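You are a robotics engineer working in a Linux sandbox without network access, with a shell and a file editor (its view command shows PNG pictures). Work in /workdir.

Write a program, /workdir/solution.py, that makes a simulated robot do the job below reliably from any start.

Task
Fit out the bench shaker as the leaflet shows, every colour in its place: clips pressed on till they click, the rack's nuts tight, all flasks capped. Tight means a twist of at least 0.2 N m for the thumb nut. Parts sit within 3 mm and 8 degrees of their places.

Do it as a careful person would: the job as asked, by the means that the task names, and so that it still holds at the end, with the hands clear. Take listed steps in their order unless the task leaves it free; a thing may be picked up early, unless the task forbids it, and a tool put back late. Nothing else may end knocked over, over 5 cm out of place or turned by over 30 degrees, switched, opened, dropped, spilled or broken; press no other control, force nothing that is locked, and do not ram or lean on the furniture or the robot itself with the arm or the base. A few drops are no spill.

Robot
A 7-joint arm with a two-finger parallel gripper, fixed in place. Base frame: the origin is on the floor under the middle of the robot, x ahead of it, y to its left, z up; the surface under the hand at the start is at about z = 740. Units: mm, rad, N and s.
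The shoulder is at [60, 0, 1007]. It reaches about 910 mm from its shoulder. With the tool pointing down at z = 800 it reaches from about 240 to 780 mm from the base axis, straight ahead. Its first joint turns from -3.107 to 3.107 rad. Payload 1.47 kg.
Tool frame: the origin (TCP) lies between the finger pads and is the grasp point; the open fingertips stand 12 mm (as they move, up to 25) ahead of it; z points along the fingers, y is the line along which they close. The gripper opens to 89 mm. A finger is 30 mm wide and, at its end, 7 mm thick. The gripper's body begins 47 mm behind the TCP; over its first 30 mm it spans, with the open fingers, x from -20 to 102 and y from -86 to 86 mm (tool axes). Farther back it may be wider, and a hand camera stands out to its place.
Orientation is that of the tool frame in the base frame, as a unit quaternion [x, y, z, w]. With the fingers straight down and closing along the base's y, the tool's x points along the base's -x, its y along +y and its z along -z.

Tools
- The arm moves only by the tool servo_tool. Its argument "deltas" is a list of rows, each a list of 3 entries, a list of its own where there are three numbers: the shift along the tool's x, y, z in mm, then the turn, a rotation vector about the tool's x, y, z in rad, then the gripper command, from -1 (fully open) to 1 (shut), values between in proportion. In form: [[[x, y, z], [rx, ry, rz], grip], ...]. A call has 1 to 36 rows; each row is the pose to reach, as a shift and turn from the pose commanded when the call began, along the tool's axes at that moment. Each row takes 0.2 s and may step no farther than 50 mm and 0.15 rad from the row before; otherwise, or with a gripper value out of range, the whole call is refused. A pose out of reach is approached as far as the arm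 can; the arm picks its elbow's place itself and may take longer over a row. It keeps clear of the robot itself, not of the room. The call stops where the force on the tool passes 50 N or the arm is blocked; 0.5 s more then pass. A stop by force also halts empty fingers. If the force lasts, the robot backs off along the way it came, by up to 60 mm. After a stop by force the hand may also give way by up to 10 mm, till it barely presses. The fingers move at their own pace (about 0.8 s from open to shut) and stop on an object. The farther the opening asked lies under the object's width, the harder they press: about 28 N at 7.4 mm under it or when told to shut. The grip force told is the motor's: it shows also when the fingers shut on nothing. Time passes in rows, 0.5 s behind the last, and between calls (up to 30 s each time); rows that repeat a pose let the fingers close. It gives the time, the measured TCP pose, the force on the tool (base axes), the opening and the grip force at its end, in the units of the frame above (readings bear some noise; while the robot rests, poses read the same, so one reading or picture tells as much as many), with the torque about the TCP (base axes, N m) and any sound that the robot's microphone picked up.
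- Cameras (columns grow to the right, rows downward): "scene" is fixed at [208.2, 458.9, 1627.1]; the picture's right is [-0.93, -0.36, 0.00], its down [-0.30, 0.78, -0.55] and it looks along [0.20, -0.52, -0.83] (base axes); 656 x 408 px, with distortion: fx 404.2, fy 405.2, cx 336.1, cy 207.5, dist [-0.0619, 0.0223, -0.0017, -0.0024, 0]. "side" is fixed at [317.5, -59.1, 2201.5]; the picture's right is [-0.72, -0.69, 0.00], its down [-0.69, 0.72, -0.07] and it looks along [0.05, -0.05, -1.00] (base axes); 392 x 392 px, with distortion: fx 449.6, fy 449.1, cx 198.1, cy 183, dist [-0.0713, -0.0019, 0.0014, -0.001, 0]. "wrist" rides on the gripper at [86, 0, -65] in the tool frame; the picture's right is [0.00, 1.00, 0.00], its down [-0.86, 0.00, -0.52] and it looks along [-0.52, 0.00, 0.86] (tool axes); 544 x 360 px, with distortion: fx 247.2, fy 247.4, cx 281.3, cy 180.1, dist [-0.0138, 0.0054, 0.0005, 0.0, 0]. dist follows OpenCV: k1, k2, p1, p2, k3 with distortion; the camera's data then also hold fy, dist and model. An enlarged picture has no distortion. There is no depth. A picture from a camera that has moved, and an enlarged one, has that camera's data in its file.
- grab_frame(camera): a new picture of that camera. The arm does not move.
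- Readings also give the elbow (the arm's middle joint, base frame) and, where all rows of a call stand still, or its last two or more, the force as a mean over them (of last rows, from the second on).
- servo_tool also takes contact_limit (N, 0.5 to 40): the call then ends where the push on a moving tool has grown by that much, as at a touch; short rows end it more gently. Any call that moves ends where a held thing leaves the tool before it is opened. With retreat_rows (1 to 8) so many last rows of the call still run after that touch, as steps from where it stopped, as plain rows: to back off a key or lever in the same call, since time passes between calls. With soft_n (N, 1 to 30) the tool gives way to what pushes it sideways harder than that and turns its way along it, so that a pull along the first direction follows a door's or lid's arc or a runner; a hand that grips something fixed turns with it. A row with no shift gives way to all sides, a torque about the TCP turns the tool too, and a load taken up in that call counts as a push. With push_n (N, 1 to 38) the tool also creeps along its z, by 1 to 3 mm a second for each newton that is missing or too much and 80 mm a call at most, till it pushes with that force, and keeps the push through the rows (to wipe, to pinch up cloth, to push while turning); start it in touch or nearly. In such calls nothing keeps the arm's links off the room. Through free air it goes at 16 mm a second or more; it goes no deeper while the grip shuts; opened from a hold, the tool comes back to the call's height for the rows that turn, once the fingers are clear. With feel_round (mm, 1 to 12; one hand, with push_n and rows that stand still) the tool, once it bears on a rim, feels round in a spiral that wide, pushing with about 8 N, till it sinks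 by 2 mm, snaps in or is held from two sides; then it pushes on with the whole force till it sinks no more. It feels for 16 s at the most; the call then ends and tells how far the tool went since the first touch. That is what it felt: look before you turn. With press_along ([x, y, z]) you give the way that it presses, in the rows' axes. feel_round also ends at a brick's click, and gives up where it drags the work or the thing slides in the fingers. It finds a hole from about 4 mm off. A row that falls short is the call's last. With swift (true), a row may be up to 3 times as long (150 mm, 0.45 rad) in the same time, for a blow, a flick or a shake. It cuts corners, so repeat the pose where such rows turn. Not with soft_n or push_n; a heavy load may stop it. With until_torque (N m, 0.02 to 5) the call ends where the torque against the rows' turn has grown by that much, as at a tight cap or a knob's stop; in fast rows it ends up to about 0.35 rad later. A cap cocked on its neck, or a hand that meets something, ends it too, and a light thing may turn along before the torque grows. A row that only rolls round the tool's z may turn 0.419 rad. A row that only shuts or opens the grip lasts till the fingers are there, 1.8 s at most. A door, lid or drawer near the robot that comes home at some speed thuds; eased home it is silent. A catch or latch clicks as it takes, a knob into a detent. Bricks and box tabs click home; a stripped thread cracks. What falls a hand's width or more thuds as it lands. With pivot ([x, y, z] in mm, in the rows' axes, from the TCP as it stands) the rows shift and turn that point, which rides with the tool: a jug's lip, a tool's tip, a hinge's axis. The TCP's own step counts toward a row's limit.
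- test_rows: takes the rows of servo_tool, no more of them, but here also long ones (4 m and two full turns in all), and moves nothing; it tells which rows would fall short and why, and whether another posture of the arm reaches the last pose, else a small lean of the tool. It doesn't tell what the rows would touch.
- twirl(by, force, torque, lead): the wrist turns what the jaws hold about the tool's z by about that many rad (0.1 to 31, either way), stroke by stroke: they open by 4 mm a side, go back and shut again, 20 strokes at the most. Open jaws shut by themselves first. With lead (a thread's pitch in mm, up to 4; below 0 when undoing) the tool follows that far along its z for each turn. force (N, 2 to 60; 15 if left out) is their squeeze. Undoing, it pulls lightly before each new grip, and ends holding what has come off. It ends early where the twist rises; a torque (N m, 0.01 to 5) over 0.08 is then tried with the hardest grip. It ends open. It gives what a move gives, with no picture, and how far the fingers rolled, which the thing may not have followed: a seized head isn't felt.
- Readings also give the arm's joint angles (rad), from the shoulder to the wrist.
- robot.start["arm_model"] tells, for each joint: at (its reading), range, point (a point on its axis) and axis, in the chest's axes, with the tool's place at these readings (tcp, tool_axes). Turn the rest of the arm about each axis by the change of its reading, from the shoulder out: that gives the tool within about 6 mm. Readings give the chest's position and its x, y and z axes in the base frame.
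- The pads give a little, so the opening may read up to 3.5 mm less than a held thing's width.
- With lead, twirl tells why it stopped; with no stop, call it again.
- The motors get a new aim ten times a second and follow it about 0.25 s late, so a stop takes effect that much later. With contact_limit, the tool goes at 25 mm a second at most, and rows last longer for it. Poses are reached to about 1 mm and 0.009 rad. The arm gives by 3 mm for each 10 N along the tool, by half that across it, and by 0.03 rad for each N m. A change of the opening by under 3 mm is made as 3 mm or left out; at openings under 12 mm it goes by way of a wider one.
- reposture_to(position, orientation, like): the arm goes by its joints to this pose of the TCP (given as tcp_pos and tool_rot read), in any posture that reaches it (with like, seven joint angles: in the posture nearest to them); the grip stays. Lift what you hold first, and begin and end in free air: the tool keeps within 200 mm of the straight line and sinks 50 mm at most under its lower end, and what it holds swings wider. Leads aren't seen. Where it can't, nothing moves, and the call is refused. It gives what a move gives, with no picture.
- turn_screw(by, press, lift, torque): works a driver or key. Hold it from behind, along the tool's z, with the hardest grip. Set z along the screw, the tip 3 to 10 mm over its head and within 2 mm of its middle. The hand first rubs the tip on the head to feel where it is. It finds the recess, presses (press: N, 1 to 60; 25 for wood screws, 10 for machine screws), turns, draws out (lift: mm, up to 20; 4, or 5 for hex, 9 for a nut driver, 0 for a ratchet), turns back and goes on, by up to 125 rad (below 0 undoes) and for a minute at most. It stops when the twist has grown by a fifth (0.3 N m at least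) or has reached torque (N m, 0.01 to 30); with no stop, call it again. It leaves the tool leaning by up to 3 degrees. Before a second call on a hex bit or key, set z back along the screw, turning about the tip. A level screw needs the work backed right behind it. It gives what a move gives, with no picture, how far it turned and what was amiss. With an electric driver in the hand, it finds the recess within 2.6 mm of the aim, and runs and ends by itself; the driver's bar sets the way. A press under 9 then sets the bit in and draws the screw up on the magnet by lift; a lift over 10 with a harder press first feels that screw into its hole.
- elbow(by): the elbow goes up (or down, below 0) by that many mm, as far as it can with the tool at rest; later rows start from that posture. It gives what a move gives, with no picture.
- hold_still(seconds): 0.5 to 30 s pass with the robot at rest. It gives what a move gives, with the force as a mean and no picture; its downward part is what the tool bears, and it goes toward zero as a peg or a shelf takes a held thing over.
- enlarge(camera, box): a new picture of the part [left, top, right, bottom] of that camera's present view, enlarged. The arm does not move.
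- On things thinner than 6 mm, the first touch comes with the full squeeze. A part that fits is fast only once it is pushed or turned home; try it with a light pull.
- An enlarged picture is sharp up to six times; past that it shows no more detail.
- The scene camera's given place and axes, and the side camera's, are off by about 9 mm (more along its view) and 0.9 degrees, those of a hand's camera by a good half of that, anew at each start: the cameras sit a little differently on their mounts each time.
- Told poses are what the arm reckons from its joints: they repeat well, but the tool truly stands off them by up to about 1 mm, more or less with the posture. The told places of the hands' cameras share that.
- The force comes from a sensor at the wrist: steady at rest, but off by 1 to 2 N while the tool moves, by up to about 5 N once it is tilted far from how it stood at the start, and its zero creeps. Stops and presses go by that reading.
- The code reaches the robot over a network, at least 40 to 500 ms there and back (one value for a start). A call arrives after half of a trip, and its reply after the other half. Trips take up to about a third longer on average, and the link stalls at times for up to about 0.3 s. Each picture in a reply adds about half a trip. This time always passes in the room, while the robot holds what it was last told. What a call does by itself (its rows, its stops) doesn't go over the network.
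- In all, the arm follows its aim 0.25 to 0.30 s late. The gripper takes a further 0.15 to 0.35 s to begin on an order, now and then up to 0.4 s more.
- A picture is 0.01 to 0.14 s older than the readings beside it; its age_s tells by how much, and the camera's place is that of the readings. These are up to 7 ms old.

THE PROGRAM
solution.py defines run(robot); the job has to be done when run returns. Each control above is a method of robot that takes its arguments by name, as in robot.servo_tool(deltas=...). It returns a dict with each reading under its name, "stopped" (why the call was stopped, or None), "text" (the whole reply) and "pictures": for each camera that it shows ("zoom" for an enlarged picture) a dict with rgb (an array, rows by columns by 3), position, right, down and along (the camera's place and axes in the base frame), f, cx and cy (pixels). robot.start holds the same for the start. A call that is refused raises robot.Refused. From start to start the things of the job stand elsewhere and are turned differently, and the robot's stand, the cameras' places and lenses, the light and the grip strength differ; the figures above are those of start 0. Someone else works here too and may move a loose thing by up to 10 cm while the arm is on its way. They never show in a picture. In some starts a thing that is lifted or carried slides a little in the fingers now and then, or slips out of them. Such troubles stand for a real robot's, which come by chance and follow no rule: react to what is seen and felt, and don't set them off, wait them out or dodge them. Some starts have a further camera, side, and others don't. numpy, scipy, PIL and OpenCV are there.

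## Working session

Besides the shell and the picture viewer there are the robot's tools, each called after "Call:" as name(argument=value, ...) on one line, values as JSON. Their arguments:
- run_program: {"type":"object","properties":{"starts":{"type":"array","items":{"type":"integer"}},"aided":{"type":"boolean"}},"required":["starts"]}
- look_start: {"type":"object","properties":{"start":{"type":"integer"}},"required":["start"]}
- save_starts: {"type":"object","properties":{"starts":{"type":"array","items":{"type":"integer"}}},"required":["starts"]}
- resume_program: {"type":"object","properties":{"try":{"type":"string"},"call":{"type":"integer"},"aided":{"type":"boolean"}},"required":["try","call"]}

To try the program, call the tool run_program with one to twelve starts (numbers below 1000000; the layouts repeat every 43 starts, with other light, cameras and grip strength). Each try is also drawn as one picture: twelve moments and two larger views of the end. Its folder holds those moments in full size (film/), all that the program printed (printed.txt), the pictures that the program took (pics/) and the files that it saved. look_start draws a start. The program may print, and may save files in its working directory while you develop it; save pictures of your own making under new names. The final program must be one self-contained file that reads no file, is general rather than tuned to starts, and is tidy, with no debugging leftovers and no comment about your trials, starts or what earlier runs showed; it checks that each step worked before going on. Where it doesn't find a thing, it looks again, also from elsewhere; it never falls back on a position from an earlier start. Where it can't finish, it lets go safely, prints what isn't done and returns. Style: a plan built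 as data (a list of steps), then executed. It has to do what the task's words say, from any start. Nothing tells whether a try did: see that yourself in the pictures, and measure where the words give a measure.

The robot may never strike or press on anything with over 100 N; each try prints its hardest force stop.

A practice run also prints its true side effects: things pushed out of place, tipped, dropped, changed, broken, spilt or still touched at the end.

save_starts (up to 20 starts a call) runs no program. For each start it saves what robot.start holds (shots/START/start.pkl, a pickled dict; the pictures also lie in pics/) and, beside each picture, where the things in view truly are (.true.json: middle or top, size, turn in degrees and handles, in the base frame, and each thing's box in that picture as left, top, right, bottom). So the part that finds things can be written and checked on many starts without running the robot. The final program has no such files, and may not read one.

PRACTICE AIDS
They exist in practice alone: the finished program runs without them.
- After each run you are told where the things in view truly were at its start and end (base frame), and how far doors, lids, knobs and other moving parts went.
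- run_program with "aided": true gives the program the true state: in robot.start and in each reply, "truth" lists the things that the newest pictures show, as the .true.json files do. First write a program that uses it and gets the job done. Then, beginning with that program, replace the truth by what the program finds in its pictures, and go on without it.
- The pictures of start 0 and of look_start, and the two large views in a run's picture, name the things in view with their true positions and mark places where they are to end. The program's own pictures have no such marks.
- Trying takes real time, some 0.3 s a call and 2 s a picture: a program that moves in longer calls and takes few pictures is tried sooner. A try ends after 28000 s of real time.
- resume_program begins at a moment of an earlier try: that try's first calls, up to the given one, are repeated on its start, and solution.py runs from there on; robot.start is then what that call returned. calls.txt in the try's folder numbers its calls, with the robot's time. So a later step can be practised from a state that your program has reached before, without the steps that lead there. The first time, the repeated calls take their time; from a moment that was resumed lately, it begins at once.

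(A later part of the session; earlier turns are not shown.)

```bash
cd /workdir && cat dev/src/30_vision.py
```

```text
# ------------------------------------------------------------------ pictures

def sample(image, pixels):
    """The image's values at pixel positions of any shape."""
    flat = pixels.reshape(-1, 2).astype(np.float32)
    grid = np.concatenate([flat, np.zeros((1024 - len(flat) % 1024, 2), np.float32)]).reshape(-1, 1024, 2)
    values = cv2.remap(image, grid, None, cv2.INTER_LINEAR).reshape(-1, image.shape[2])
    return values[:len(flat)].reshape(*pixels.shape[:-1], image.shape[2])


def edge_field(image, blur):
    """Per pixel the edge's direction as a double angle; its length nears 1 on clear edges of any contrast."""
    smooth = cv2.GaussianBlur(image, (0, 0), blur)
    gx, gy = (cv2.Sobel(smooth, cv2.CV_32F, *order, scale=1 / 8) for order in ((1, 0), (0, 1)))
    xx, yy, xy = ((a * b).mean(-1) for a, b in ((gx, gx), (gy, gy), (gx, gy)))
    floor = max(6 * np.median(xx + yy), 0.05)
    return np.dstack([xx - yy, 2 * xy]) / (xx + yy + floor)[..., None], np.sqrt(floor)


def normals_of(pixels):
    """The unit normals at the points of edge pieces in a picture."""
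    along = np.gradient(pixels, axis=-2)
    along /= norm(along, axis=-1, keepdims=True) + 1e-9
    return np.stack([along[..., 1], -along[..., 0]], axis=-1)


def double_angle(normals):
    return np.stack([normals[..., 0] ** 2 - normals[..., 1] ** 2, 2 * normals[..., 0] * normals[..., 1]], axis=-1)


def camera_pose(picture):
    axes = Rotation.from_matrix(np.transpose([picture[key] for key in ('right', 'down', 'along')]))
    return pose(picture['position'], axes.as_rotvec())


class View:
    """A picture of the hand camera with the poses of camera and tool."""

    def __init__(self, picture, tool, opening, mount_error):
        self.rgb = picture['rgb'].astype(np.float32)
        self.focal, self.centre = picture['f'], np.array([picture['cx'], picture['cy']])
        self.camera = camera_pose(picture) @ mount_error
        self.tool = tool
        self.hand = (tool, finger_solids(opening))
        self.fields = {}

    @property
    def eye(self):
        return self.camera[:3, 3]

    def project(self, points):
        local = (points - self.eye) @ self.camera[:3, :3]
        return self.centre + self.focal * local[..., :2] / local[..., 2:].clip(1.0)

    def scale(self, point):
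        """Pixels per mm at a point."""
        return self.focal / max((point - self.eye) @ self.camera[:3, 2], 1.0)

    def shows(self, points, obstacles):
        pixels = self.project(points)
        shown = self.frames(pixels)
        shown[shown] = ~Solids([self.hand, *obstacles]).hide(points[shown], self.eye)
        return shown

    def frames(self, pixels):
        return ((pixels > 3) & (pixels < np.array(self.rgb.shape[1::-1]) - 4)).all(-1)

    def field(self, blur):
        if blur not in self.fields:
            self.fields[blur] = edge_field(self.rgb, blur)
        return self.fields[blur]


@dataclass(eq=False)
class Thing:
    shape: Shape
    pose: np.ndarray
    colour: str = ''
    quality: float = 0.0                            # how well its edges met the last pictures, up to 1
    riders: list = field(default_factory=list)      # what is mounted on it

    @property
    def at(self):
        return self.pose[:3, 3]

    @property
    def middle(self):
        return carry(self.pose, self.shape.middle)

    @property
    def body(self):
        return self.pose, self.shape.solids

    def move(self, new_pose):
        for rider in self.riders:
            rider.move(new_pose @ inv(self.pose) @ rider.pose)
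        self.pose = new_pose

    def __str__(self):
        return f'{self.colour} {self.shape.name}'.strip()


def best_first(things):
    return sorted(things, key=lambda thing: -thing.quality)


def visible_edges(thing, view, obstacles, anywhere=False):
    """The edge pieces of the thing and its riders that the view should show, in the thing's frame.

    With `anywhere`, only what the thing hides of itself is left out.
    """
    group = [thing, *thing.riders]
    edges = np.concatenate([carry(one.pose, one.shape.edges(carry(inv(one.pose), view.eye))) for one in group])
    run, sight = edges[:, 4] - edges[:, 0], edges[:, 2] - view.eye
    edges = edges[norm(np.cross(run, sight), axis=1) > 0.3 * norm(run, axis=1) * norm(sight, axis=1)]
    ends, bodies = edges[:, ::4].reshape(-1, 3), [*(one.body for one in group), *obstacles]
    shown = ~Solids(bodies).hide(ends, view.eye) if anywhere else view.shows(ends, bodies)
    return carry(inv(thing.pose), edges[shown.reshape(-1, 2).all(1)])


def agreement(thing, view, edges, poses, slack):
    """For each of the poses, how well each edge piece lies on an edge of the picture, give or take the slack."""
    blur = max(round(slack * view.scale(thing.at), 1), 1.2)
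    wanted = double_angle(normals_of(view.project(carry(thing.pose, edges))))[:, 1:4:2]
    points = np.einsum('kij,npj->knpi', poses[:, :3, :3], edges[:, 1:4:2], optimize=True) + poses[:, None, None, :3, 3]
    return (sample(view.field(blur)[0], view.project(points)) * wanted).sum(-1).mean(-1)


def edge_equations(view, points, tolerance):
    """Looks across each edge piece for the picture's edge.

    Returns by how many pixels it lies off, a weight, the piece's middle, and
    the pixels gained for each mm by which the piece moves.
    """
    pixels = view.project(points)
    normals = normals_of(pixels)
    steps = np.arange(-np.ceil(2.5 * tolerance) - 3, np.ceil(2.5 * tolerance) + 3.1, 0.5)
    profile = sample(view.rgb, pixels[:, :, None] + normals[:, :, None] * steps[:, None]).mean(1)
    slope = 2 * np.sqrt((gaussian_filter1d(profile, 1.8, axis=1, order=1, mode='nearest') ** 2).mean(-1))
    before, here, after = slope[:, :-2], slope[:, 1:-1], slope[:, 2:]
    offsets = steps[1:-1] + 0.25 * (before - after) / np.minimum(before - 2 * here + after, -1e-9)
    peak = (here > before) & (here >= after)
    strength = here ** 2 / (here ** 2 + view.field(1.2)[1] ** 2)
    merit = np.where(peak, strength * np.exp(-0.5 * (np.where(peak, offsets, 0) / tolerance) ** 2), 0)
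    best = np.arange(len(points)), merit.argmax(1)
    middle, normal = points[:, 2], normals[:, 2]
    local = (middle - view.eye) @ view.camera[:3, :3]
    depth = local[:, 2:]
    gain = np.hstack([normal, -(normal * local[:, :2]).sum(1, keepdims=True) / depth]) * view.focal / depth
    return np.where(peak[best], offsets[best], 0), merit[best], middle, gain @ view.camera[:3, :3].T


def motion_gain(frame, points, gain):
    """Pixels gained for a shift and a turn of the points in the given frame."""
    return np.hstack([gain @ frame[:3, :3], np.cross(points - frame[:3, 3], gain) @ frame[:3, :3]])


def try_offsets(thing, views, obstacles, frame, offsets, step):
    """Moves the thing by that one of the offsets (shift and turn in the frame) that suits the views best."""
    moves = np.tile(np.eye(4), (len(offsets), 1, 1))
    moves[:, :3, :3], moves[:, :3, 3] = Rotation.from_rotvec(offsets[:, 3:]).as_matrix(), offsets[:, :3]
    poses = frame @ moves @ inv(frame) @ thing.pose
    score = -1e-6 * norm(offsets, axis=1)
    for view in views:
        edges = visible_edges(thing, view, obstacles)
        if len(edges):
            score = score + agreement(thing, view, edges, poses, step / 2).sum(1)
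    thing.move(poses[score.argmax()])


def grid(*ranges):
    """All combinations of six (extent, step) ranges about zero; 0 stands for no range."""
    axes = [np.arange(-round(r[0] / r[1]), round(r[0] / r[1]) + 1) * r[1] if r else [0.0] for r in ranges]
    return np.stack(np.meshgrid(*axes), axis=-1).reshape(-1, 6)


def refine(thing, views, obstacles, spread, frame=None, tolerances=(1.2, 0.8, 0.5, 0.35, 0.25, 0.25)):
    """Fits the thing's pose to the views; `spread` tells how far it may shift and turn in the frame.

    Returns the number of edge pieces that the fit rests on.
    """
    frame = thing.pose if frame is None else frame
    spread = np.maximum(spread, 1e-6)
    seat, change = inv(frame) @ thing.pose, np.zeros(6)
    seen = [(view, edges) for view in views if len(edges := visible_edges(thing, view, obstacles))]
    for tolerance in tolerances:
        normal, pull = np.diag(spread ** -2.0), -change / spread ** 2
        for view, edges in seen:
            scale = view.scale(thing.at)
            offset, weight, points, gain = edge_equations(view, carry(thing.pose, edges), max(tolerance * scale, 0.8))
            gain = motion_gain(frame @ pose(change[:3]), points, gain)
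            weight = weight / (0.4 ** 2 + (0.2 * scale) ** 2)
            normal, pull = normal + gain.T @ (gain * weight[:, None]), pull + gain.T @ (offset * weight)
        change = change + np.linalg.solve(normal, pull)
        thing.move(frame @ pose(change[:3], change[3:]) @ seat)
    scores = [agreement(thing, view, edges, thing.pose[None], 0.5 * (len(views) > 1))[0] for view, edges in seen]
    thing.quality = float(np.concatenate([np.zeros(6), *scores]).mean())
    return sum(map(len, scores))


def calibrate(shaker, views):
    """Fits the shaker and the error of the camera's mount together; corrects the views and returns that error."""
    sightings = []
    for view in views:
        alone = Thing(SHAKER, shaker.pose)
        try_offsets(alone, [view], [], alone.pose, grid((24, 2), (24, 2), (16, 4), 0, 0, (0.02, 0.02)), 3.0)
        refine(alone, [view], [], [6, 6, 6, 0.02, 0.02, 0.02], tolerances=(3, 2, 1.5, 1, 0.7, 0.5))
        if alone.quality > 0.5:
            edges = visible_edges(alone, view, [])
            offset, weight, _, _ = edge_equations(view, carry(alone.pose, edges), 0.8)
            pixels = view.project(carry(alone.pose, edges))
            normal = normals_of(pixels)[:, 2]
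            sightings.append((view, edges[:, 2], pixels[:, 2] + normal * offset[:, None],
                              normal * np.sqrt(weight)[:, None] / 0.4))
    if len(sightings) < 4:
        raise Trouble('too few pictures show the shaker')
    # Unknown: the shaker's place and heading, the mount's error, and the arm's own small error in each view.
    spread = np.array([30, 30, 15, 0.1] + [7] * 3 + [0.012] * 3 + ([0.3] * 3 + [0.0012] * 3) * len(sightings))

    def unpack(scaled):
        values = scaled * spread
        return (shaker.pose @ pose(values[:3], (0, 0, values[3])),
                *[pose(six[:3], six[3:]) for six in values[4:].reshape(-1, 6)])

    def misfit(scaled):
        place, error, *wobbles = unpack(scaled)
        return np.concatenate([scaled] + [
            ((view.project(carry(view.camera @ inv(view.camera @ error @ wobble) @ place, points)) - seen) * normal).sum(1)
            for (view, points, seen, normal), wobble in zip(sightings, wobbles)])

    place, error, *_ = unpack(least_squares(misfit, np.zeros(len(spread)), max_nfev=6).x)
    shaker.move(place)
    for view in views:
        view.camera = view.camera @ error
    return error


def search(shape, views, centre, extent, cell, count):
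    """The likeliest upright poses of a shape whose foot is level with `centre`, within `extent` of it."""
    steps = np.arange(-round(extent / cell), round(extent / cell) + 1) * cell
    ground = np.stack([*np.meshgrid(steps, steps), np.zeros((len(steps),) * 2)], axis=-1) + centre
    tops = shape.edges(np.array([0, 0, 1e4]))
    tops = tops[~Solids([(np.eye(4), shape.solids)]).hide(tops[:, 2], np.array([0, 0, 150.0]))]
    levels = (tops[:, 0, 2] / 3).round()
    reach = norm(tops[..., :2], axis=-1).max()
    size = int(reach / cell) + 2
    yaws = np.arange(0, min(shape.period, np.pi), 2.5 * cell / reach) if shape.period else [0.0]
    scores = np.zeros((len(yaws), len(steps), len(steps)), np.float32)
    for level in np.unique(levels):
        edges = tops[levels == level]
        plan_field = 0
        for view in views:
            blurred = cv2.GaussianBlur(view.rgb, (0, 0), max(0.4 * cell * view.scale(centre), 0.5))
            pixels = view.project(ground + (0, 0, edges[..., 2].mean()))
            framed = view.frames(pixels)
            if framed.any():
                plan = cv2.remap(blurred, pixels.astype(np.float32), None, cv2.INTER_LINEAR, None, cv2.BORDER_REFLECT)
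                plan_field = plan_field + edge_field(plan, 0.9)[0] * framed[..., None].astype(np.float32)
        if np.isscalar(plan_field):
            return []
        for score, yaw in zip(scores, yaws):
            flat = carry(spin(yaw), edges)[..., :2] / cell
            kernel = np.zeros((2 * size + 1, 2 * size + 1, 2), np.float32)
            column, row = (flat.reshape(-1, 2).round().astype(int) + size).T
            np.add.at(kernel, (row, column), double_angle(normals_of(flat)).reshape(-1, 2))
            for k in range(2):
                score += cv2.filter2D(plan_field[..., k], -1, kernel[..., k], borderType=cv2.BORDER_CONSTANT)
    best = scores.max(0)
    rows, columns = np.nonzero(best == maximum_filter(best, int(14 / cell) | 1))
    order = np.argsort(-best[rows, columns])[:count]
    return [pose(ground[row, column], (0, 0, yaws[scores[:, row, column].argmax()]))
            for row, column in zip(rows[order], columns[order])]


def resting_places(shape, relief, centre, extent):
    """Yields each attitude in which a shape can lie near `centre`, with the places of its middle where it can."""
    points = skin(shape.solids, 4.0) - shape.middle
    radius = norm(points, axis=1).max()
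    step = np.clip(np.degrees(3.5 / radius), 5, 12)
    tilts = np.arange(shape.lying % (1.5 * step), 175, 1.5 * step)
    tilts = deg([0, *tilts[tilts > 5], 180])
    spins = np.arange(0, shape.period, shape.period / (4 if radius < 50 else 2)) if shape.period else [0.0]
    inner, border = round(extent / relief.CELL), int(radius / relief.CELL) + 1
    steps = np.arange(-inner - border, inner + border + 1) * relief.CELL
    plan = np.stack(np.meshgrid(steps, steps, indexing='ij'), axis=-1) + centre[:2]
    ground, size = relief.heights[relief.cells(plan)], 2 * inner + 1
    plan = plan[border:-border, border:-border]

    def height(attitude):
        turned = carry(attitude, points)
        turned = turned[np.argsort(turned[:, 2])]
        flat = turned[:, :2] * (1 - 3 / norm(turned[:, :2], axis=1, keepdims=True).clip(3))
        cells = (flat / relief.CELL).round().astype(int) + border
        lowest = np.unique((cells // 2) @ (1000, 1), return_index=True)[1]
        found = np.zeros((size, size), np.float32)
        for (row, column), depth in zip(cells[lowest], turned[lowest, 2].tolist()):
            np.maximum(found, ground[row:row + size, column:column + size] - depth, out=found)
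        return found

    for own_turn, azimuth in itertools.product(spins, deg(np.arange(0, 359, step))):
        attitudes = [spin(azimuth) @ tip(tilt) @ spin(own_turn) for tilt in tilts]
        heights = np.array([height(attitude) for attitude in attitudes])
        for k, attitude in enumerate(attitudes):
            repeated = k in (0, len(tilts) - 1) and (own_turn > 0 or azimuth > shape.period)
            stable = heights[k] <= heights[max(k - 1, 0):k + 2].min(0)
            if stable.any() and not repeated:
                yield attitude, np.column_stack([plan[stable], heights[k][stable]])


def search_fallen(shape, views, centre, rests, count):
    """The likeliest poses of a shape among its resting places."""
    found = []
    for attitude, places in rests:
        model = Thing(shape, pose(centre) @ attitude @ pose(-shape.middle))
        edges = [carry(model.pose, visible_edges(model, view, [], anywhere=True)) - centre for view in views]
        pieces = sum(map(len, edges))
        for stride, kept in ((pieces // 40 + 1, 300), (1, 12)):
            votes = np.zeros(len(places))
            for view, seen in zip(views, edges):
                wanted = double_angle(normals_of(view.project(seen[::stride] + centre)))[:, 2]
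                field = view.field(max(round(view.scale(centre), 1), 1.2))[0]
                votes += (sample(field, view.project(seen[::stride, 2] + places[:, None])) * wanted).sum((1, 2))
            order = np.argsort(-votes)[:kept]
            places, votes = places[order], votes[order]
        found += [(vote / (pieces + 20), place, attitude) for vote, place in zip(votes, places)]
    chosen = []
    for _, place, attitude in sorted(found, key=lambda one: -one[0]):
        if all(norm(place - other) > 8 or tilt_between(attitude, its) > deg(25) for other, its in chosen):
            chosen.append((place, attitude))
            if len(chosen) == count:
                break
    return [pose(place) @ attitude @ pose(-shape.middle) for place, attitude in chosen]


def colour_of(thing, views, obstacles):
    """The median colour of the thing's painted points."""
    points = carry(thing.pose, thing.shape.paint)
    seen = [sample(view.rgb, view.project(points))[view.shows(points, obstacles)] for view in views]
    seen = np.concatenate(seen)
    return np.median(seen, axis=0) if len(seen) else np.zeros(3)


def turn_hollow_to_foot(cap, views, obstacles):
    """A cap's edges fit almost as well the wrong way round; its open end is darker inside than at the lip."""
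    evidence = 0.0
    for view, (height, sign) in itertools.product(views, ((-0.2, 1), (25.2, -1))):
        inside, lip = (carry(cap.pose, np.vstack([rim(radius, height)[:, 0] for radius in radii]))
                       for radii in ((3, 6, 8, 10), (12.8,)))
        if view.shows(inside, [cap.body, *obstacles]).mean() > 0.7:
            dark, bright = (np.percentile(sample(view.rgb, view.project(points)).max(-1), share) + 3
                            for points, share in ((inside, 20), (lip, 50)))
            facing = abs(cap.pose[:3, 2] @ (view.eye - cap.middle)) / norm(view.eye - cap.middle)
            evidence += sign * facing * (np.log(bright / dark) - 0.4)
            note('hollow', sign, round(facing, 2), round(np.log(bright / dark), 2))
    if evidence < -0.15:
        cap.move(cap.pose @ pose(2 * CAP.middle, (np.pi, 0, 0)))


HUES = {'red': 3, 'orange': 23, 'yellow': 44, 'green': 138, 'blue': 216, 'purple': 266, 'pink': 345}
TUBE_COLOURS = ('white', 'black', 'orange', 'purple', 'pink')
FLASK_COLOURS = ('red', 'yellow', 'green', 'blue')


def colour_name(rgb, dark_grey, choices):
    """Which of the choices the colour is, or ''; `dark_grey` is the platform's colour in the same light."""
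    hue, saturation, value = cv2.cvtColor(np.float32([[rgb / dark_grey]]), cv2.COLOR_RGB2HSV)[0, 0]
    if saturation < 0.21:
        name = 'white' if value > 1.7 else 'black'
        return name if name in choices else ''
    miss, name = min((abs(wrapped(hue - HUES[name], 360)), name) for name in choices if name in HUES)
    return name if miss < 28 else ''


def find_drawing(view):
    """The leaflet's drawing from above, a dark four-cornered patch on paper; None if the view does not show it."""
    bright = cv2.GaussianBlur(view.rgb, (0, 0), 0.7).max(-1)
    paper = cv2.morphologyEx(bright, cv2.MORPH_CLOSE, np.ones((int(view.focal / 3.5) | 1,) * 2))
    lens = np.array([[view.focal, 0, view.centre[0]], [0, view.focal, view.centre[1]], [0, 0, 1]])
    corners = DRAWING_SCALE * np.array([(85, 156, 0), (85, -156, 0), (-85, -156, 0), (-85, 156, 0)], float)
    found = []
    for contour in cv2.findContours(np.uint8(bright < 0.5 * paper), cv2.RETR_LIST, cv2.CHAIN_APPROX_NONE)[0]:
        hull = cv2.convexHull(contour)
        quad = cv2.approxPolyDP(hull, 0.03 * cv2.arcLength(hull, True), True)[:, 0].astype(float)
        if len(quad) != 4 or cv2.contourArea(hull) < (view.focal / 12) ** 2:
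            continue
        for first in range(4):
            _, turns, places, _ = cv2.solvePnPGeneric(corners, np.roll(quad, first, 0), lens, None,
                                                      flags=cv2.SOLVEPNP_IPPE)
            for turn, place in zip(turns, places):
                drawing = Thing(DRAWING, view.camera @ pose(place.ravel(), turn.ravel()))
                if drawing.pose[2, 0] > 0.6 and drawing.pose[2, 2] > 0 and abs(drawing.pose[2, 1]) < 0.2:
                    refine(drawing, [view], [], [15, 15, 15, 0.1, 0.1, 0.1], tolerances=(2.5, 1.5, 1, 0.6, 0.4))
                    found.append(drawing)
    return max((drawing for drawing in found if drawing.quality > 0.55), key=lambda one: one.quality, default=None)


def read_drawing(drawing, view):
    """The colours of the tubes and of the flasks from left to right; None unless each shows once."""
    def ink(x, y, radius):
        points = carry(drawing.pose, DRAWING_SCALE * rim(radius, 0, x, y)[:, 0])
        return np.median(sample(view.rgb, view.project(points)), axis=0)

    paper = ink(0, -190, 8)
    tubes = [colour_name(ink(THREADED_STUDS[0][0], y, 3), paper / 3.5, TUBE_COLOURS) for y in SOCKETS]
    flasks = [colour_name(ink(x, y, 7), paper / 3.5, FLASK_COLOURS) for x, y in SNAP_STUDS]
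    return (tubes, flasks) if set(tubes) == set(TUBE_COLOURS) and set(flasks) == set(FLASK_COLOURS) else None
```

```bash
cd /workdir && cat dev/src/40_arm.py
```

```text
# ------------------------------------------------------------------ the arm

FULLY_OPEN = 88.8
FINGERS_DOWN = tip(np.pi)
STRETCH = 638.0                     # the farthest from the shoulder that the wrist is sent


def tool_pose(at, yaw, lean=0.0):
    """The camera looks toward `yaw`; a lean above 0 raises it and points the fingers to its side."""
    return pose(at, (0, 0, yaw)) @ FINGERS_DOWN @ tip(lean)


def above(tool, height):
    return shift(z=height) @ tool


def tilt_cost(tilt):
    return np.where(tilt < deg(78), tilt / deg(8) + (tilt / deg(30)) ** 3, np.inf)


class Arm:
    """Moves, grips and takes pictures.

    Ways are laid out in bearings: azimuth and radius about the shoulder, height, the hand's
    twist against the azimuth (which the last joint allows from about 0 to 2 pi), and its tilt.
    """

    def __init__(self, robot):
        self.robot = robot
        start = robot.start
        self.shoulder = np.add(start['chest position'], start['arm_model']['point'][0])
        self.grip_command = -1.0
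        self.clicks = 0
        self.out_of_reach = []      # poses that the robot has declined
        self.read(start)
        self.lens = start['pictures'].get('wrist') or robot.grab_frame(camera='wrist')['pictures']['wrist']
        self.mount_error = np.eye(4)
        self.mount = inv(self.tool) @ camera_pose(self.lens)

    def read(self, reply):
        self.reply = reply
        self.tool = pose(reply['tcp_pos'], Rotation.from_quat(reply['tool_rot']).as_rotvec())
        self.opening = min(max(reply['opening'], 0.0), FULLY_OPEN)
        self.joints = reply['joint angles']
        self.clicks += any(sound in str(reply.get('heard')) for sound in ('snap', 'click'))
        return reply

    # -- what it can reach

    def bearings(self, tool):
        x, y, _ = tool[:3, 3] - self.shoulder
        azimuth, yaw = np.arctan2(y, x), yaw_of(tool)
        twist = (yaw - azimuth) % (2 * np.pi)
        if tool is self.tool and abs(twist - np.pi) > deg(155):
            twist += 2 * np.pi * round((np.pi - self.joints[6] - twist) / (2 * np.pi))
        return np.r_[azimuth, np.hypot(x, y), tool[2, 3], twist, turn_of(inv(tool_pose((0, 0, 0), yaw)) @ tool)]

    def pose_at(self, bearings):
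        azimuth, radius, height, twist = bearings[:4]
        at = self.shoulder * (1, 1, 0) + radius * heading(azimuth) + (0, 0, height)
        return tool_pose(at, azimuth + twist) @ pose(turn=bearings[4:])

    def stretch(self, tools):
        """How far from the shoulder the wrist has to be for each pose."""
        away = np.einsum('...i,...ij->...j', self.shoulder - tools[..., :3, 3], tools[..., :3, :3]) + (0, 0, 247)
        return np.hypot(away[..., 2], np.hypot(away[..., 0], away[..., 1]) - 76)

    def strain(self, tools, from_twist=np.pi):
        """How awkward each pose is for the arm; infinite if it is out of reach."""
        x, y, _ = np.moveaxis(tools[..., :3, 3] - self.shoulder, -1, 0)
        twist = (np.arctan2(-tools[..., 0, 1], tools[..., 1, 1]) - np.arctan2(y, x)) % (2 * np.pi)
        stretch, tilt = self.stretch(tools), np.arccos(np.clip(-tools[..., 2, 2], -1, 1))
        fine = ((stretch < STRETCH) & (np.hypot(x, y) > 200) & (abs(twist - np.pi) < deg(150))
                & (abs(tools[..., 2, 1]) < 0.83))
        for declined in self.out_of_reach:
            fine &= ((norm(tools[..., :3, 3] - declined[:3, 3], axis=-1) > 90)
                     | ((tools[..., :3, :3] * declined[:3, :3]).sum((-1, -2)) < 1 + 2 * np.cos(deg(22))))
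        return np.where(fine, (stretch - 615).clip(0) / 10 + tilt_cost(tilt) + abs(twist - from_twist) / 5, np.inf)

    def way(self, corners, step=32.0, turn=0.11):
        """Poses from one set of bearings to the next, no farther apart than the step and the turn."""
        poses = []
        for start, end in zip(corners, corners[1:]):
            change = end - start
            length = norm([change[0] * max(start[1], end[1]), *change[1:3]])
            count = int(max(length / step, (abs(change[0] + change[3]) + norm(change[4:])) / turn)) + 1
            poses += [self.pose_at(start + change * min(k / count, 1)) for k in range(1, count + 2)]
        return poses

    def rows(self, poses):
        """The poses as shifts and turns from the present one; the turns run on smoothly past half a circle."""
        rows, turn = [], np.zeros(3)
        for step in inv(self.tool) @ np.array(poses):
            short = turn_of(step)
            long = short * (1 - 2 * np.pi / max(norm(short), 1e-9))
            turn = short if norm(short - turn) <= norm(long - turn) else long
            rows.append([step[:3, 3].tolist(), turn.tolist(), self.grip_command])
        return rows

    def can_follow(self, poses):
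        """Asks the robot, without moving."""
        some = poses[::-(len(poses) // 36 + 1)][::-1]
        return 'would fall short' not in self.robot.test_rows(deltas=self.rows(some))

    # -- moving

    def follow(self, poses, **guard):
        """Goes through the poses; returns whether it got to the end."""
        for first in range(0, len(poses), 28):
            some = poses[first:first + 28]
            stopped = self.read(self.robot.servo_tool(deltas=self.rows(some), **guard))['stopped']
            miss = inv(some[-1]) @ self.tool
            if stopped or norm(miss[:3, 3]) > 14 or norm(turn_of(miss)) > 0.035:
                return False
        return True

    def go(self, goal, step=20.0, **guard):
        """Goes to a pose near by and lets the arm settle there."""
        return self.follow(self.way([self.bearings(self.tool), self.bearings(goal)], step) + [goal], **guard)

    def lower(self, goal, force):
        """Goes down to a pose, slowly over its last part, and on till it pushes with that force."""
        stages = [self.bearings(one) for one in (self.tool, above(goal, 3), above(goal, -5))]
        self.follow(self.way(stages[:2], 2.5)[:-1] + self.way(stages[1:], 0.85), contact_limit=force)

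    def is_wound(self):
        return max(abs(self.joints[2]), abs(self.joints[4])) > 1.5 or self.joints[5] < -0.3

    def unwind(self, height):
        """Rises to a height and takes the ordinary posture there, fingers down."""
        for _ in range(20):
            bearings = self.bearings(self.tool)
            if bearings[2] > height - 10:
                break
            bearings[1] -= np.clip(bearings[1] - 400, 0, 60) * (bearings[2] > height - 130)
            bearings[2] += 40
            self.go(self.pose_at(bearings))
        if self.tool[2, 3] < height - 70:
            raise Trouble('the arm cannot rise')
        azimuth = self.bearings(self.tool)[0]
        goal = self.pose_at(np.array([azimuth, 400, height, np.pi, 0, 0, 0]))
        self.read(self.robot.reposture_to(
            position=goal[:3, 3].tolist(), orientation=Rotation.from_matrix(goal[:3, :3]).as_quat().tolist(),
            like=[azimuth, 0.0, 0.0, 1.8, 0.0, 1.3, 0.0]))

    def grip(self, opening):
        self.grip_command = float(np.clip(1 - 2 * opening / FULLY_OPEN, -1, 1))
        self.follow([self.tool])

    # -- looking

    def camera_at(self, eye, yaw, slope):
        """The tool's pose that puts the camera at `eye`, with the part of its picture that the
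        fingers leave free looking toward `yaw`, by `slope` off the vertical."""
        tool = tool_pose((0, 0, 0), yaw, deg(15) - slope)
        return pose(eye - carry(tool, self.mount[:3, 3])) @ tool

    def look(self, points=None):
        """A view without distortion, enlarged to the part that holds the points."""
        size = np.array(self.lens['rgb'].shape[1::-1])
        low, high = np.zeros(2), size
        if points is not None:
            local = carry(inv(self.tool @ self.mount @ self.mount_error), points)
            pixels = self.lens['f'] * local[:, :2] / local[:, 2:].clip(10) + (self.lens['cx'], self.lens['cy'])
            pixels = pixels.clip(0, size)
            span = size * np.clip(((np.ptp(pixels, axis=0) + 12) / size).max(), 0.2, 1)
            low = ((pixels.min(0) + pixels.max(0) - span) / 2).clip(0, size - span)
            high = low + span
        picture = self.robot.enlarge(camera='wrist', box=[int(value) for value in (*low, *high)])['pictures']['zoom']
        self.tool = camera_pose(picture) @ inv(self.mount)
        return View(picture, self.tool, self.opening, self.mount_error)
```

```bash
cd /workdir && cat dev/src/50_bench.py
```

```text
# ------------------------------------------------------------------ the bench

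@dataclass
class Grip:
    """A place on a part where the fingers can close, along the y axis of its frame."""
    frame: np.ndarray
    width: float
    cost: float = 0.0
    firm: bool = True               # if not, the part may turn in the fingers, so it is only taken to free ground


def askew_grips(centre, width, height, rolls):
    """Grips across the corners of a part whose sides the fingers cannot get at squarely."""
    return [Grip(pose(centre, (roll, 0, 0)), width * np.cos(roll) + height * abs(np.sin(roll)), 6, False)
            for roll in deg([*rolls, *np.negative(rolls)])]


@dataclass
class Handling:
    """How a kind of part is found, held and put in place."""
    count: int
    least_quality: float            # of a fit that is believed
    entry: float                    # from the first touch of its holder down to its place
    grips: list
    stances: list                   # to lay it down for a new grip: (tilt as it is let go, tilt at rest)
    colours: tuple = ()
    holder: Shape = None            # in or on which it stands in its tray
    lying_turn: float = 0.0         # about its own axis, when it lies on its side


HANDLING = {
    RACK: Handling(1, 0.55, 23, [
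        *[Grip(shift(x, 0, 22), 30.0, abs(x) / 20) for x in (0, -14, 14, -28, 28, -42, 42)],
        *[grip for x in (0, -20, 20) for grip in askew_grips((x, 0, 22), 30.0, 30.0, (14, 26))],
        Grip(shift(z=5), 33.8, 6), Grip(pose((0, 8, 16.5), (-np.pi / 2, 0, 0)), 33.0, 6)],
        [(0, 0), (40, 0), (125, 90)], lying_turn=np.pi / 2),
    FLASK: Handling(4, 0.55, 21, [Grip(shift(z=70), 22.0)], [(0, 0), (20, 0), (102, 102)], FLASK_COLOURS),
    CLIP: Handling(4, 0.50, 7, [Grip(shift(z=28), 59.7), Grip(shift(z=4) @ spin(np.pi / 4), 57.2, 6)],
                   [(0, 0), (25, 0), (93, 93)], lying_turn=np.pi / 4),
    CAP: Handling(4, 0.50, 22, [Grip(shift(z=19), 28.4), Grip(shift(z=12.5), 28.4, 1), Grip(shift(z=6), 28.4, 2),
                                *askew_grips(CAP.middle, 28.4, 25.0, (22, 45, 68, 90))],
                  [(0, 0), (20, 0), (90, 90), (105, 90), (180, 180)], FLASK_COLOURS),
    TUBE: Handling(5, 0.42, 27, [Grip(shift(z=90), 19.0), *[Grip(shift(z=z), 15.8, 5) for z in (65, 52, 38, 24)]],
                   [(89, 89), (70, 89)], TUBE_COLOURS, CUP),
    NUT: Handling(2, 0.40, 9, [Grip(shift(z=37), 26.0), Grip(shift(z=15), 16.0, 6)],
                  [(0, 0), (80.5, 80.5), (105, 80.5)], holder=PEG),
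}
CLEAR_HEIGHT = 330.0                # over the bench, where the hand is clear of everything
ALL_ROUND = (45, 135, 225, 315)     # twists of the hand for views from four sides


def sits_at(part, place):
    """Whether a part is within 3 mm and 8 degrees of a place."""
    offset = inv(place) @ part.pose
    turn = wrapped(yaw_of(offset), part.shape.period) if part.shape.period else 0
    return norm(offset[:3, 3]) < 3 and max(tilt_between(place, part.pose), abs(turn)) < deg(8)


class Bench:
    """What stands where, and the looking and travelling that depend on it."""

    def __init__(self, robot):
        self.arm = Arm(robot)
        self.top = Thing(BENCH, shift(z=self.arm.shoulder[2] - 267))
        self.shaker = self.drawing = self.dark_grey = None
        self.trays, self.holders, self.parts = [], [], []
        self.berths = []            # (shape, pose) of all places where a part fits in or on something
        self.vain_hunts = []        # (shape, colour) for each search of the whole bench that has found nothing
        self.load = None            # the part in the hand
        self.hold = None            # its pose in the tool frame
        self.held_width = 0.0

    # -- room to move

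    def things(self, *without):
        things = [self.top, self.shaker, self.drawing, *self.trays, *self.holders, *self.parts]
        return [thing for thing in things if thing is not None and thing not in without]

    def obstacles(self, *without):
        return [thing.body for thing in self.things(*without)]

    def room(self, *without):
        """A function that tells, for a pose and an opening, how clear fingertips, hand and wrist are."""
        solids = Solids(self.obstacles(self.load, *without))
        return lambda tool, opening: (solids.distance(carry(tool, points)) for points in hand_skin(round(opening)))

    def relief(self, *without, ceiling=np.inf):
        points = np.concatenate([carry(thing.pose, thing.shape.fine_skin) for thing in self.things(self.top, *without)])
        return Relief(points[points[:, 2] < ceiling], self.shaker.at, self.top.at[2])

    def high_way(self, goal):
        """The corners of the empty hand's way, up and over to a pose, that leaves the most room."""
        arm, room = self.arm, self.room()
        start, end = arm.bearings(arm.tool), arm.bearings(goal)

        def raised(bearings, height):
            bearings = np.r_[bearings[:2], max(height, bearings[2]), bearings[3:]]
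            while arm.stretch(arm.pose_at(bearings)) > STRETCH and bearings[1] > 300:
                bearings[1] -= 5
            return bearings

        def cost(corners):
            poses = arm.way(corners, 20.0)
            if arm.stretch(np.array(poses)).max() > STRETCH + 6:
                return np.inf
            clear = np.array([min(room(one, arm.opening)) for one in poses])
            return ((25 - clear).clip(0) ** 2).sum() / 20 + 1000 * (clear < 1).sum() + len(poses) / 4

        ways = []
        for height, inward in itertools.product((160, 210, 260, 310), (0, 130)):
            height += self.top.at[2]
            first, last = raised(start, height), raised(end, height)
            middle = raised((first + last) / 2, height)
            middle[1] = max(middle[1] - inward, 260)
            ways.append([start, first, middle, last, end])
        return min(ways, key=cost)

    def straighten(self):
        """Unwinds the arm if it has wound itself up; returns whether it had."""
        if wound := self.arm.is_wound():
            self.arm.unwind(self.top.at[2] + CLEAR_HEIGHT)
        return wound

    def travel(self, goal):
        arm = self.arm
        self.straighten()
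        for _ in range(2):
            if arm.follow(arm.way(self.high_way(goal)[:-1])) and arm.go(goal, 32.0):
                return
            why = arm.reply['stopped'] or 'out of reach'
            if not self.straighten():
                break
        raise Trouble(f'the arm has not got where it was sent ({why})')

    def low_way(self, goal, margin):
        """The way for the load to a pose, as low and over as even ground as can be, so that a slip does little harm.

        It is the cheapest way through a lattice of rows (along which the hand turns), lanes and layers.
        """
        arm, relief = self.arm, self.relief(self.load)
        start, end = arm.bearings(arm.tool), arm.bearings(goal)
        span = (goal - arm.tool)[:3, 3]
        count = int(max(norm(span[:2]) / 10, (abs(end[3] - start[3]) + norm(end[4:] - start[4:])) / 0.12)) + 1
        axes = np.array([span * (1, 1, 0) / count, 10 * heading(np.arctan2(span[1], span[0]) + np.pi / 2), (0, 0, 8)])
        first, last = np.array([5, 20, 6 + round(max(-span[2], 0) / 8)]), np.array([5 + count, 20, 0])
        last[2] = first[2] + round(span[2] / 8)
        size = (count + 11, 41, max(first[2], last[2]) + 20)
        places = goal[:3, 3] + (np.moveaxis(np.indices(size), 0, -1) - last) @ axes

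        def turned(row):
            return arm.pose_at(start + (end - start) * np.clip((row - first[0]) / count, 0, 1))[:3, :3]

        load = carry(self.hold, self.load.shape.skin)
        body = np.vstack([load, *hand_skin(round(arm.opening))])
        radius = min(norm(np.ptp(self.load.shape.corners, axis=0)[:2]) / 3, 35)
        tight, roomy, landing = relief.highest(5), relief.highest(14), relief.lowest(radius + 15)
        rough = (relief.highest(radius) - relief.lowest(radius)).clip(0, 35)
        risk = np.zeros(size)
        for row, here in enumerate(places):
            tools = np.tile(np.eye(4), (*size[1:], 1, 1))
            tools[..., :3, :3], tools[..., :3, 3] = turned(row), here
            points, hanging = body @ turned(row).T, load @ turned(row).T
            cells, under = relief.cells(here[:, :1] + points), relief.cells(here + hanging.mean(0))
            blocked, close = (here[..., 2] < (heights[cells] - points[:, 2]).max(1, keepdims=True) + margin
                              for heights in (tight, roomy))
            drop = here[..., 2] + hanging[:, 2].min() - landing[under]
            x, y, _ = np.moveaxis(carry(inv(self.shaker.pose), here + hanging.mean(0)), -1, 0)
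            astray = (x > 80) | (x < np.where(abs(y) > 215, -195, -60)) | (abs(y) > 410)
            risk[row] = np.where(blocked | (arm.stretch(tools) > STRETCH + 4), np.inf,
                                 1 + (drop / 30) ** 2 + rough[under] / 6 + 4 * close + 12 * astray)
        for row, lane, layer in (first, last):
            column = risk[row, lane, layer:]
            column[np.isinf(column) & (np.arange(len(column)) < 12)] = 5
        nodes = cheapest_way(risk, axes, first, last)
        nodes = np.column_stack([np.interp(np.arange(-1, len(nodes), 0.5), range(len(nodes)), one) for one in nodes.T])
        nodes = gaussian_filter1d(nodes, 1.2, axis=0, mode='nearest')
        return [pose(goal[:3, 3] + (node - last) @ axes, turn_of(turned(node[0]))) for node in nodes] + [goal]

    def check_load(self):
        """Raises a trouble if the last move has ended with the fingers empty, or the load turned in them."""
        arm = self.arm
        if arm.reply['stopped']:
            arm.follow([arm.tool] * 2)
        if arm.opening < self.held_width - 5:
            raise Trouble(f'the {self.load} has slipped')

    def bring(self, goal):
        """Carries the load to a pose, feeling for what may be in the way."""
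        arm = self.arm
        for margin in (12, 18, 28, 40, 50):
            arrived = arm.follow(self.low_way(goal, margin), contact_limit=5)
            self.check_load()
            if arrived:
                return
            note('touched', arm.reply['stopped'], arm.reply['contact_force'])
            arm.go(above(arm.tool, 12), 5.0, contact_limit=25)
            self.check_load()
        raise Trouble(f'the {self.load} cannot be carried to its place')

    def visit(self, target, twist, slope, distance):
        """Points the camera at the target, at that slope off the vertical or the nearest one that works."""
        arm, room = self.arm, self.room()
        yaw = arm.bearings(pose(target))[0] + deg(twist)
        for tried in sorted(range(-25, 61, 5), key=lambda one: abs(one - slope)):
            sight = heading(yaw) * np.sin(deg(tried)) - (0, 0, np.cos(deg(tried)))
            tool = arm.camera_at(target - distance * sight, yaw, deg(tried))
            if arm.strain(tool) < np.inf and min(room(tool, arm.opening)) > 20:
                with suppress(Trouble):
                    self.travel(tool)
                    return True
                break
        return False

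    # -- finding things

    def find_shaker(self):
        """Looks over the bench, direction by direction, till the platform shows."""
        arm = self.arm
        level = self.top.at[2] + BENCH_DEPTH
        for azimuth in (10, 45, -25, 80, -60):
            self.travel(arm.pose_at(np.array([deg(azimuth), 330, level + 330, deg(32), 0, deg(-5), 0])))
            view = arm.look()
            ahead = arm.shoulder * (1, 1, 0) + 480 * heading(deg(azimuth)) + (0, 0, level)
            found = []
            for place in search(SHAKER, [view], ahead, 450, 3.0, 6):
                faces_away = place[:2, 0] @ (place[:2, 3] - arm.shoulder[:2]) < 0
                found.append(Thing(SHAKER, place @ spin(np.pi * faces_away)))
                refine(found[-1], [view], [], [10, 10, 8, 0, 0, 0.1], tolerances=(5, 3, 2, 1.5, 1))
            best = max(found, key=lambda one: one.quality)
            if best.quality > 0.55 and view.frames(view.project(carry(best.pose, SHAKER.corners))).mean() > 0.7:
                return best
        raise Trouble('the shaker is not to be seen')

    def calibrate_camera(self):
        """Looks at the platform from all round, which tells how the camera sits on the hand."""
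        views = []
        for twist, slope, distance in ((45, 35, 290), (100, 10, 270), (150, -10, 250), (180, 25, 210),
                                       (220, 5, 230), (265, 20, 260), (315, 35, 290)):
            if self.visit(self.shaker.at, twist, slope, distance):
                views.append(self.arm.look(carry(self.shaker.pose, SHAKER.corners * (0.9, 1, 0))))
        self.arm.mount_error = calibrate(self.shaker, views)
        self.dark_grey = colour_of(self.shaker, views, [])
        self.top.move(self.shaker.pose @ shift(z=-BENCH_DEPTH))

    def read_leaflet(self):
        """The colours of the tubes and of the flasks, from left to right."""
        for along, twist in ((-100, 320), (-100, 40), (-250, 310), (80, 50), (0, 280), (-200, 80)):
            if self.visit(carry(self.shaker.pose, (200, along, -20)), twist, 40, 380):
                drawing = find_drawing(self.arm.look())
                if drawing:
                    view = self.arm.look(carry(drawing.pose, DRAWING_SCALE * 1.5 * SHAKER.corners * (1, 1, 0)))
                    self.drawing = find_drawing(view) or self.drawing
                    colours = self.drawing and read_drawing(self.drawing, view)
                    if colours:
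                        return colours
        raise Trouble('the leaflet cannot be read')

    def survey(self, centre, half_sizes, twists, slope=20, distance=350):
        """Views from several sides of a box about a point, which stands square to the shaker."""
        box = carry(pose(centre, turn_of(self.shaker.pose)), list(itertools.product((-1, 1), repeat=3)) * np.array(half_sizes))
        twists = sorted(twists, reverse=bool(self.arm.bearings(self.arm.tool)[3] > np.pi))
        return [self.arm.look(box) for twist in twists if self.visit(centre, twist, slope, distance)]

    def find_tray(self, centre, views):
        tray, obstacles = Thing(TRAY, pose(centre, turn_of(self.shaker.pose))), self.obstacles()
        try_offsets(tray, views, obstacles, tray.pose, grid((45, 3), (45, 3), 0, 0, 0, (0.12, 0.02)), 4.0)
        refine(tray, views, obstacles, [5, 5, 0, 0, 0, 0.05], tolerances=(3, 2, 1.5, 1))
        note('tray', round(tray.quality, 2), (inv(self.shaker.pose) @ tray.pose)[:3, 3])
        if tray.quality > 0.6:
            self.trays.append(tray)

    def judge(self, part, views, spread, tolerances):
        """Fits a supposed part to the views and names its colour; its quality is 0 if it cannot be a new part."""
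        shape, obstacles, colours = part.shape, self.obstacles(), HANDLING[part.shape].colours
        support = refine(part, views, obstacles, spread, part.pose @ pose(shape.middle), tolerances)
        part.quality *= min(support / (0.25 * len(views) * len(shape.edges(np.array([0, 300, 300.0])))), 1)
        if colours:
            part.colour = colour_name(colour_of(part, views, obstacles), self.dark_grey, colours)
        twin = any(norm(one.middle - part.middle) < 15 or (colours and one.colour == part.colour)
                   for one in self.stock(shape))
        if twin or bool(colours) != bool(part.colour):
            part.quality = 0.0
        return part

    def standing(self, shape, views, centre, extent):
        """What may be parts of a shape that stand on the ground about a point."""
        solids, core = Solids([one.body for one in (self.shaker, *self.parts)]), shape.skin * 0.6 + (0, 0, 3)
        places = search(shape, views, centre, extent, 1.5 if shape is RACK else 1.0, 2 * HANDLING[shape].count + 8)
        spread = [3, 3, 1.5, 0, 0, 0.1 * bool(shape.period)]
        return [self.judge(Thing(shape, place), views, spread, (2, 1.2, 0.8, 0.6))
                for place in places if solids.distance(carry(place, core)) > 0]

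    def fallen(self, shape, views, centre, extent):
        """What may be parts of a shape that lie anyhow about a point, the likeliest first."""
        bench_level = self.top.at[2]
        rests = list(resting_places(shape, self.relief(), centre, extent))
        if abs(carry(inv(self.shaker.pose), centre)[1]) < 190 + extent:         # the platform's sides overhang
            rests += [(attitude, places[low]) for attitude, places
                      in resting_places(shape, self.relief(ceiling=bench_level + 60), centre, extent)
                      if (low := (places[:, 2] < bench_level + 45)
                          & (abs(carry(inv(self.shaker.pose), places)[:, 1]) < 215)).any()]
        places = search_fallen(shape, views, centre, rests, 16)
        places += [place for kind, place in self.berths
                   if kind is shape and norm((place[:3, 3] - centre)[:2]) < 1.5 * extent]
        obstacles, spread = self.obstacles(), [3, 3, 3, 0.15, 0.15, 0.15 * bool(shape.period)]
        own_turns = grid(0, 0, 0, 0, 0, (shape.period / 2, 0.05))
        wedged = grid((6, 2), (6, 2), (6, 2), (0.1, 0.1), (0.1, 0.1), 0)

        def fitted(place, *searches):
            part = Thing(shape, place)
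            for offsets in (*searches, own_turns):
                try_offsets(part, views, obstacles, part.pose @ pose(shape.middle), offsets, 2.0)
            return self.judge(part, views, spread, (2, 1.2, 0.8, 0.6, 0.5, 0.35))

        nudges = grid(0, 0, 0, (0.1, 0.1), (0.1, 0.1), 0)[:, None]
        found = best_first(best_first([fitted(place), fitted(place, wedged)])[0] for place in places)[:6]
        found = best_first(best_first(fitted(part.pose, nudge) for nudge in nudges)[0] for part in found)
        note('fallen', [(str(p), round(p.quality, 2), p.middle.round().tolist(), round(np.degrees(tilt_between(p.pose, np.eye(4))))) for p in found[:4]])
        return found

    def add(self, part):
        self.parts.append(part)
        holder = HANDLING[part.shape].holder
        stands_in_tray = tilt_between(part.pose, np.eye(4)) < deg(8) and part.at[2] < self.top.at[2] + 8
        if holder and stands_in_tray and all(norm(one.at - part.at) > 10 for one in self.holders):
            self.holders.append(Thing(holder, pose(part.at)))
            self.berths.append((part.shape, pose(part.at)))

    def stock(self, shape):
        return [part for part in self.parts if part.shape is shape]

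    def take_stock(self):
        """Finds the trays on either side of the shaker and the parts in them; looks again if any are missing."""
        sides = [carry(self.shaker.pose, (-60, side * 315, -TRAY_DEPTH)) for side in (-1, 1)]
        for extent, twists in ((150, (70, 180, 290)), (190, ALL_ROUND)):
            missing = [shape for shape, handling in HANDLING.items() if len(self.stock(shape)) < handling.count]
            if not missing:
                return
            views = [self.survey(centre + (0, 0, 25), (extent, 0.8 * extent, 25), twists, 20, 330) for centre in sides]
            for centre, seen in zip(sides, views):
                if all(norm(tray.at - centre) > 100 for tray in self.trays):
                    self.find_tray(centre, seen)
            for shape in missing:
                found = [part for centre, seen in zip(sides, views) for part in self.standing(shape, seen, centre, extent + 60)]
                note('spot', [(str(p), round(p.quality, 2), p.at.round().tolist()) for p in sorted(found, key=lambda one: -one.quality) if p.quality > .25])
                for part in best_first(found):
                    known = self.stock(shape)
                    is_new = all(norm(one.at - part.at) > 20 and not (part.colour and one.colour == part.colour)
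                                 for one in known)
                    if is_new and len(known) < HANDLING[shape].count and part.quality > HANDLING[shape].least_quality:
                        self.add(part)

    def inspect(self, shape, colour, middle):
        """Looks closely, from all round, for a part about a point; takes it into stock and returns it, or None."""
        reach = 0.35 * norm(np.ptp(shape.corners, axis=0)) + 15
        views = self.survey(middle, (reach, reach, 10), ALL_ROUND, 35, 230)
        for part in self.fallen(shape, views, middle, 24):
            if part.colour == colour and part.quality > HANDLING[shape].least_quality:
                if shape is CAP:
                    turn_hollow_to_foot(part, views, self.obstacles())
                note('found', part, round(part.quality, 2), part.middle, 'tilt', round(np.degrees(tilt_between(part.pose, np.eye(4)))), truth_off(part))
                self.add(part)
                return part
        return None

    def hunt(self, shape, colour, near):
        """Looks for a part about a point, then all over the bench; takes it into stock and returns it, or None."""
        if self.vain_hunts.count((shape, colour)) >= 2:
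            return None
        twists, slope = ((80, 150, 210, 280), 10) if (shape, colour) in self.vain_hunts else (ALL_ROUND, 25)
        tiles = [carry(self.shaker.pose, (x, y, 0)) for x in (-150, 70) for y in (-400, -200, 0, 200, 400)]
        for centre in [near] + sorted(tiles, key=lambda tile: norm((tile - near)[:2])):
            centre = np.r_[centre[:2], self.top.at[2] + 50]
            views = self.survey(centre, (115, 115, 40), twists, slope, 320)
            likely = [part for part in self.fallen(shape, views, centre, 130)
                      if part.colour == colour and part.quality > 0.7 * HANDLING[shape].least_quality] if views else []
            for k, guess in enumerate(likely[:3]):
                if all(norm(guess.middle - other.middle) > 20 for other in likely[:k]):
                    if part := self.inspect(shape, colour, guess.middle):
                        return part
        self.vain_hunts.append((shape, colour))
        return None

    def find_again(self, part, close_by=False):
        """Finds a part that is not where it was; returns it as a new thing in stock, or None."""
        self.parts.remove(part)
        if part in self.shaker.riders:
            self.shaker.riders.remove(part)
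        return ((close_by and self.inspect(part.shape, part.colour, part.middle))
                or self.hunt(part.shape, part.colour, part.middle))

    # -- close looks

    def sight(self, part, reach):
        """Corrects the place and heading of a part under the hand; returns whether it is there."""
        shape, frame = part.shape, pose(part.middle)
        corners = carry(part.pose, shape.corners)
        view = self.arm.look(corners + reach * np.sign(corners - part.middle) * (1, 1, 0))
        obstacles, before = self.obstacles(part), part.pose
        has_heading = bool(shape.period) or abs(part.pose[2, 2]) < 0.9
        turns = (reach / 60, 0.02) if has_heading else 0
        try_offsets(part, [view], obstacles, frame, grid((reach, 1), (reach, 1), 0, 0, 0, turns), 1.0)
        refine(part, [view], obstacles, [2, 2, 0.3, 0, 0, 0.05 * has_heading], frame)
        if part.quality < 0.72 * HANDLING[shape].least_quality:
            part.move(before)
        return part.pose is not before

    def sight_load(self):
        """Corrects how the load sits in the fingers, in which it can slide and swing."""
        arm, part = self.arm, self.load
        view = arm.look(carry(arm.tool @ self.hold, part.shape.corners * 1.15))
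        pinch = arm.tool @ shift(z=tip_ahead(arm.opening) - 6)
        steady, slid = (Thing(part.shape, arm.tool @ self.hold) for _ in range(2))
        obstacles = self.obstacles(part)
        askew, turn = abs(self.hold[0, 2]), 0.01 * bool(part.shape.period)
        refine(steady, [view], obstacles, [1, 0.5, 0.3 + askew, 0.003, 0.01 + 0.03 * askew, turn], pinch)
        try_offsets(slid, [view], obstacles, pinch, grid((6, 1), 0, (8, 1), 0, (0.24, 0.03), 0), 1.0)
        refine(slid, [view], obstacles, [2, 0.5, 2, 0.003, 0.05, turn], pinch)
        best = slid if slid.quality > steady.quality + 0.06 else steady
        note('load', part, 'q', round(steady.quality, 2), round(slid.quality, 2), *[(lambda m: (m[:3, 3].round(1), np.degrees(turn_of(m)).round(1)))(inv(pinch) @ one.pose @ inv(arm.tool @ self.hold) @ pinch) for one in (steady, slid)])
        if best.quality > 0.6 * HANDLING[part.shape].least_quality:
            self.hold = inv(arm.tool) @ best.pose
        part.move(arm.tool @ self.hold)

    def sight_shaker(self, seat):
        """Corrects the shaker's pose by what shows of it round a seat."""
        shaker = self.shaker
        frame = shaker.pose @ seat
        around = np.array([(x, y, z) for x in (-70, 70) for y in (-70, 70) for z in (0, 20)])
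        view = self.arm.look(carry(shaker.pose, (seat[:3, 3] * (1, 1, 0) + around).clip((-90, -160, 0), (90, 160, 99))))
        refine(shaker, [view], self.obstacles(shaker, *shaker.riders), [1.5, 1.5, 0.1, 0, 0, 0.003], frame)
        note('shaker q', round(shaker.quality, 2), 'moved', (inv(frame) @ shaker.pose @ seat)[:3, 3], np.degrees(yaw_of(inv(frame) @ shaker.pose @ seat)).round(2))
```

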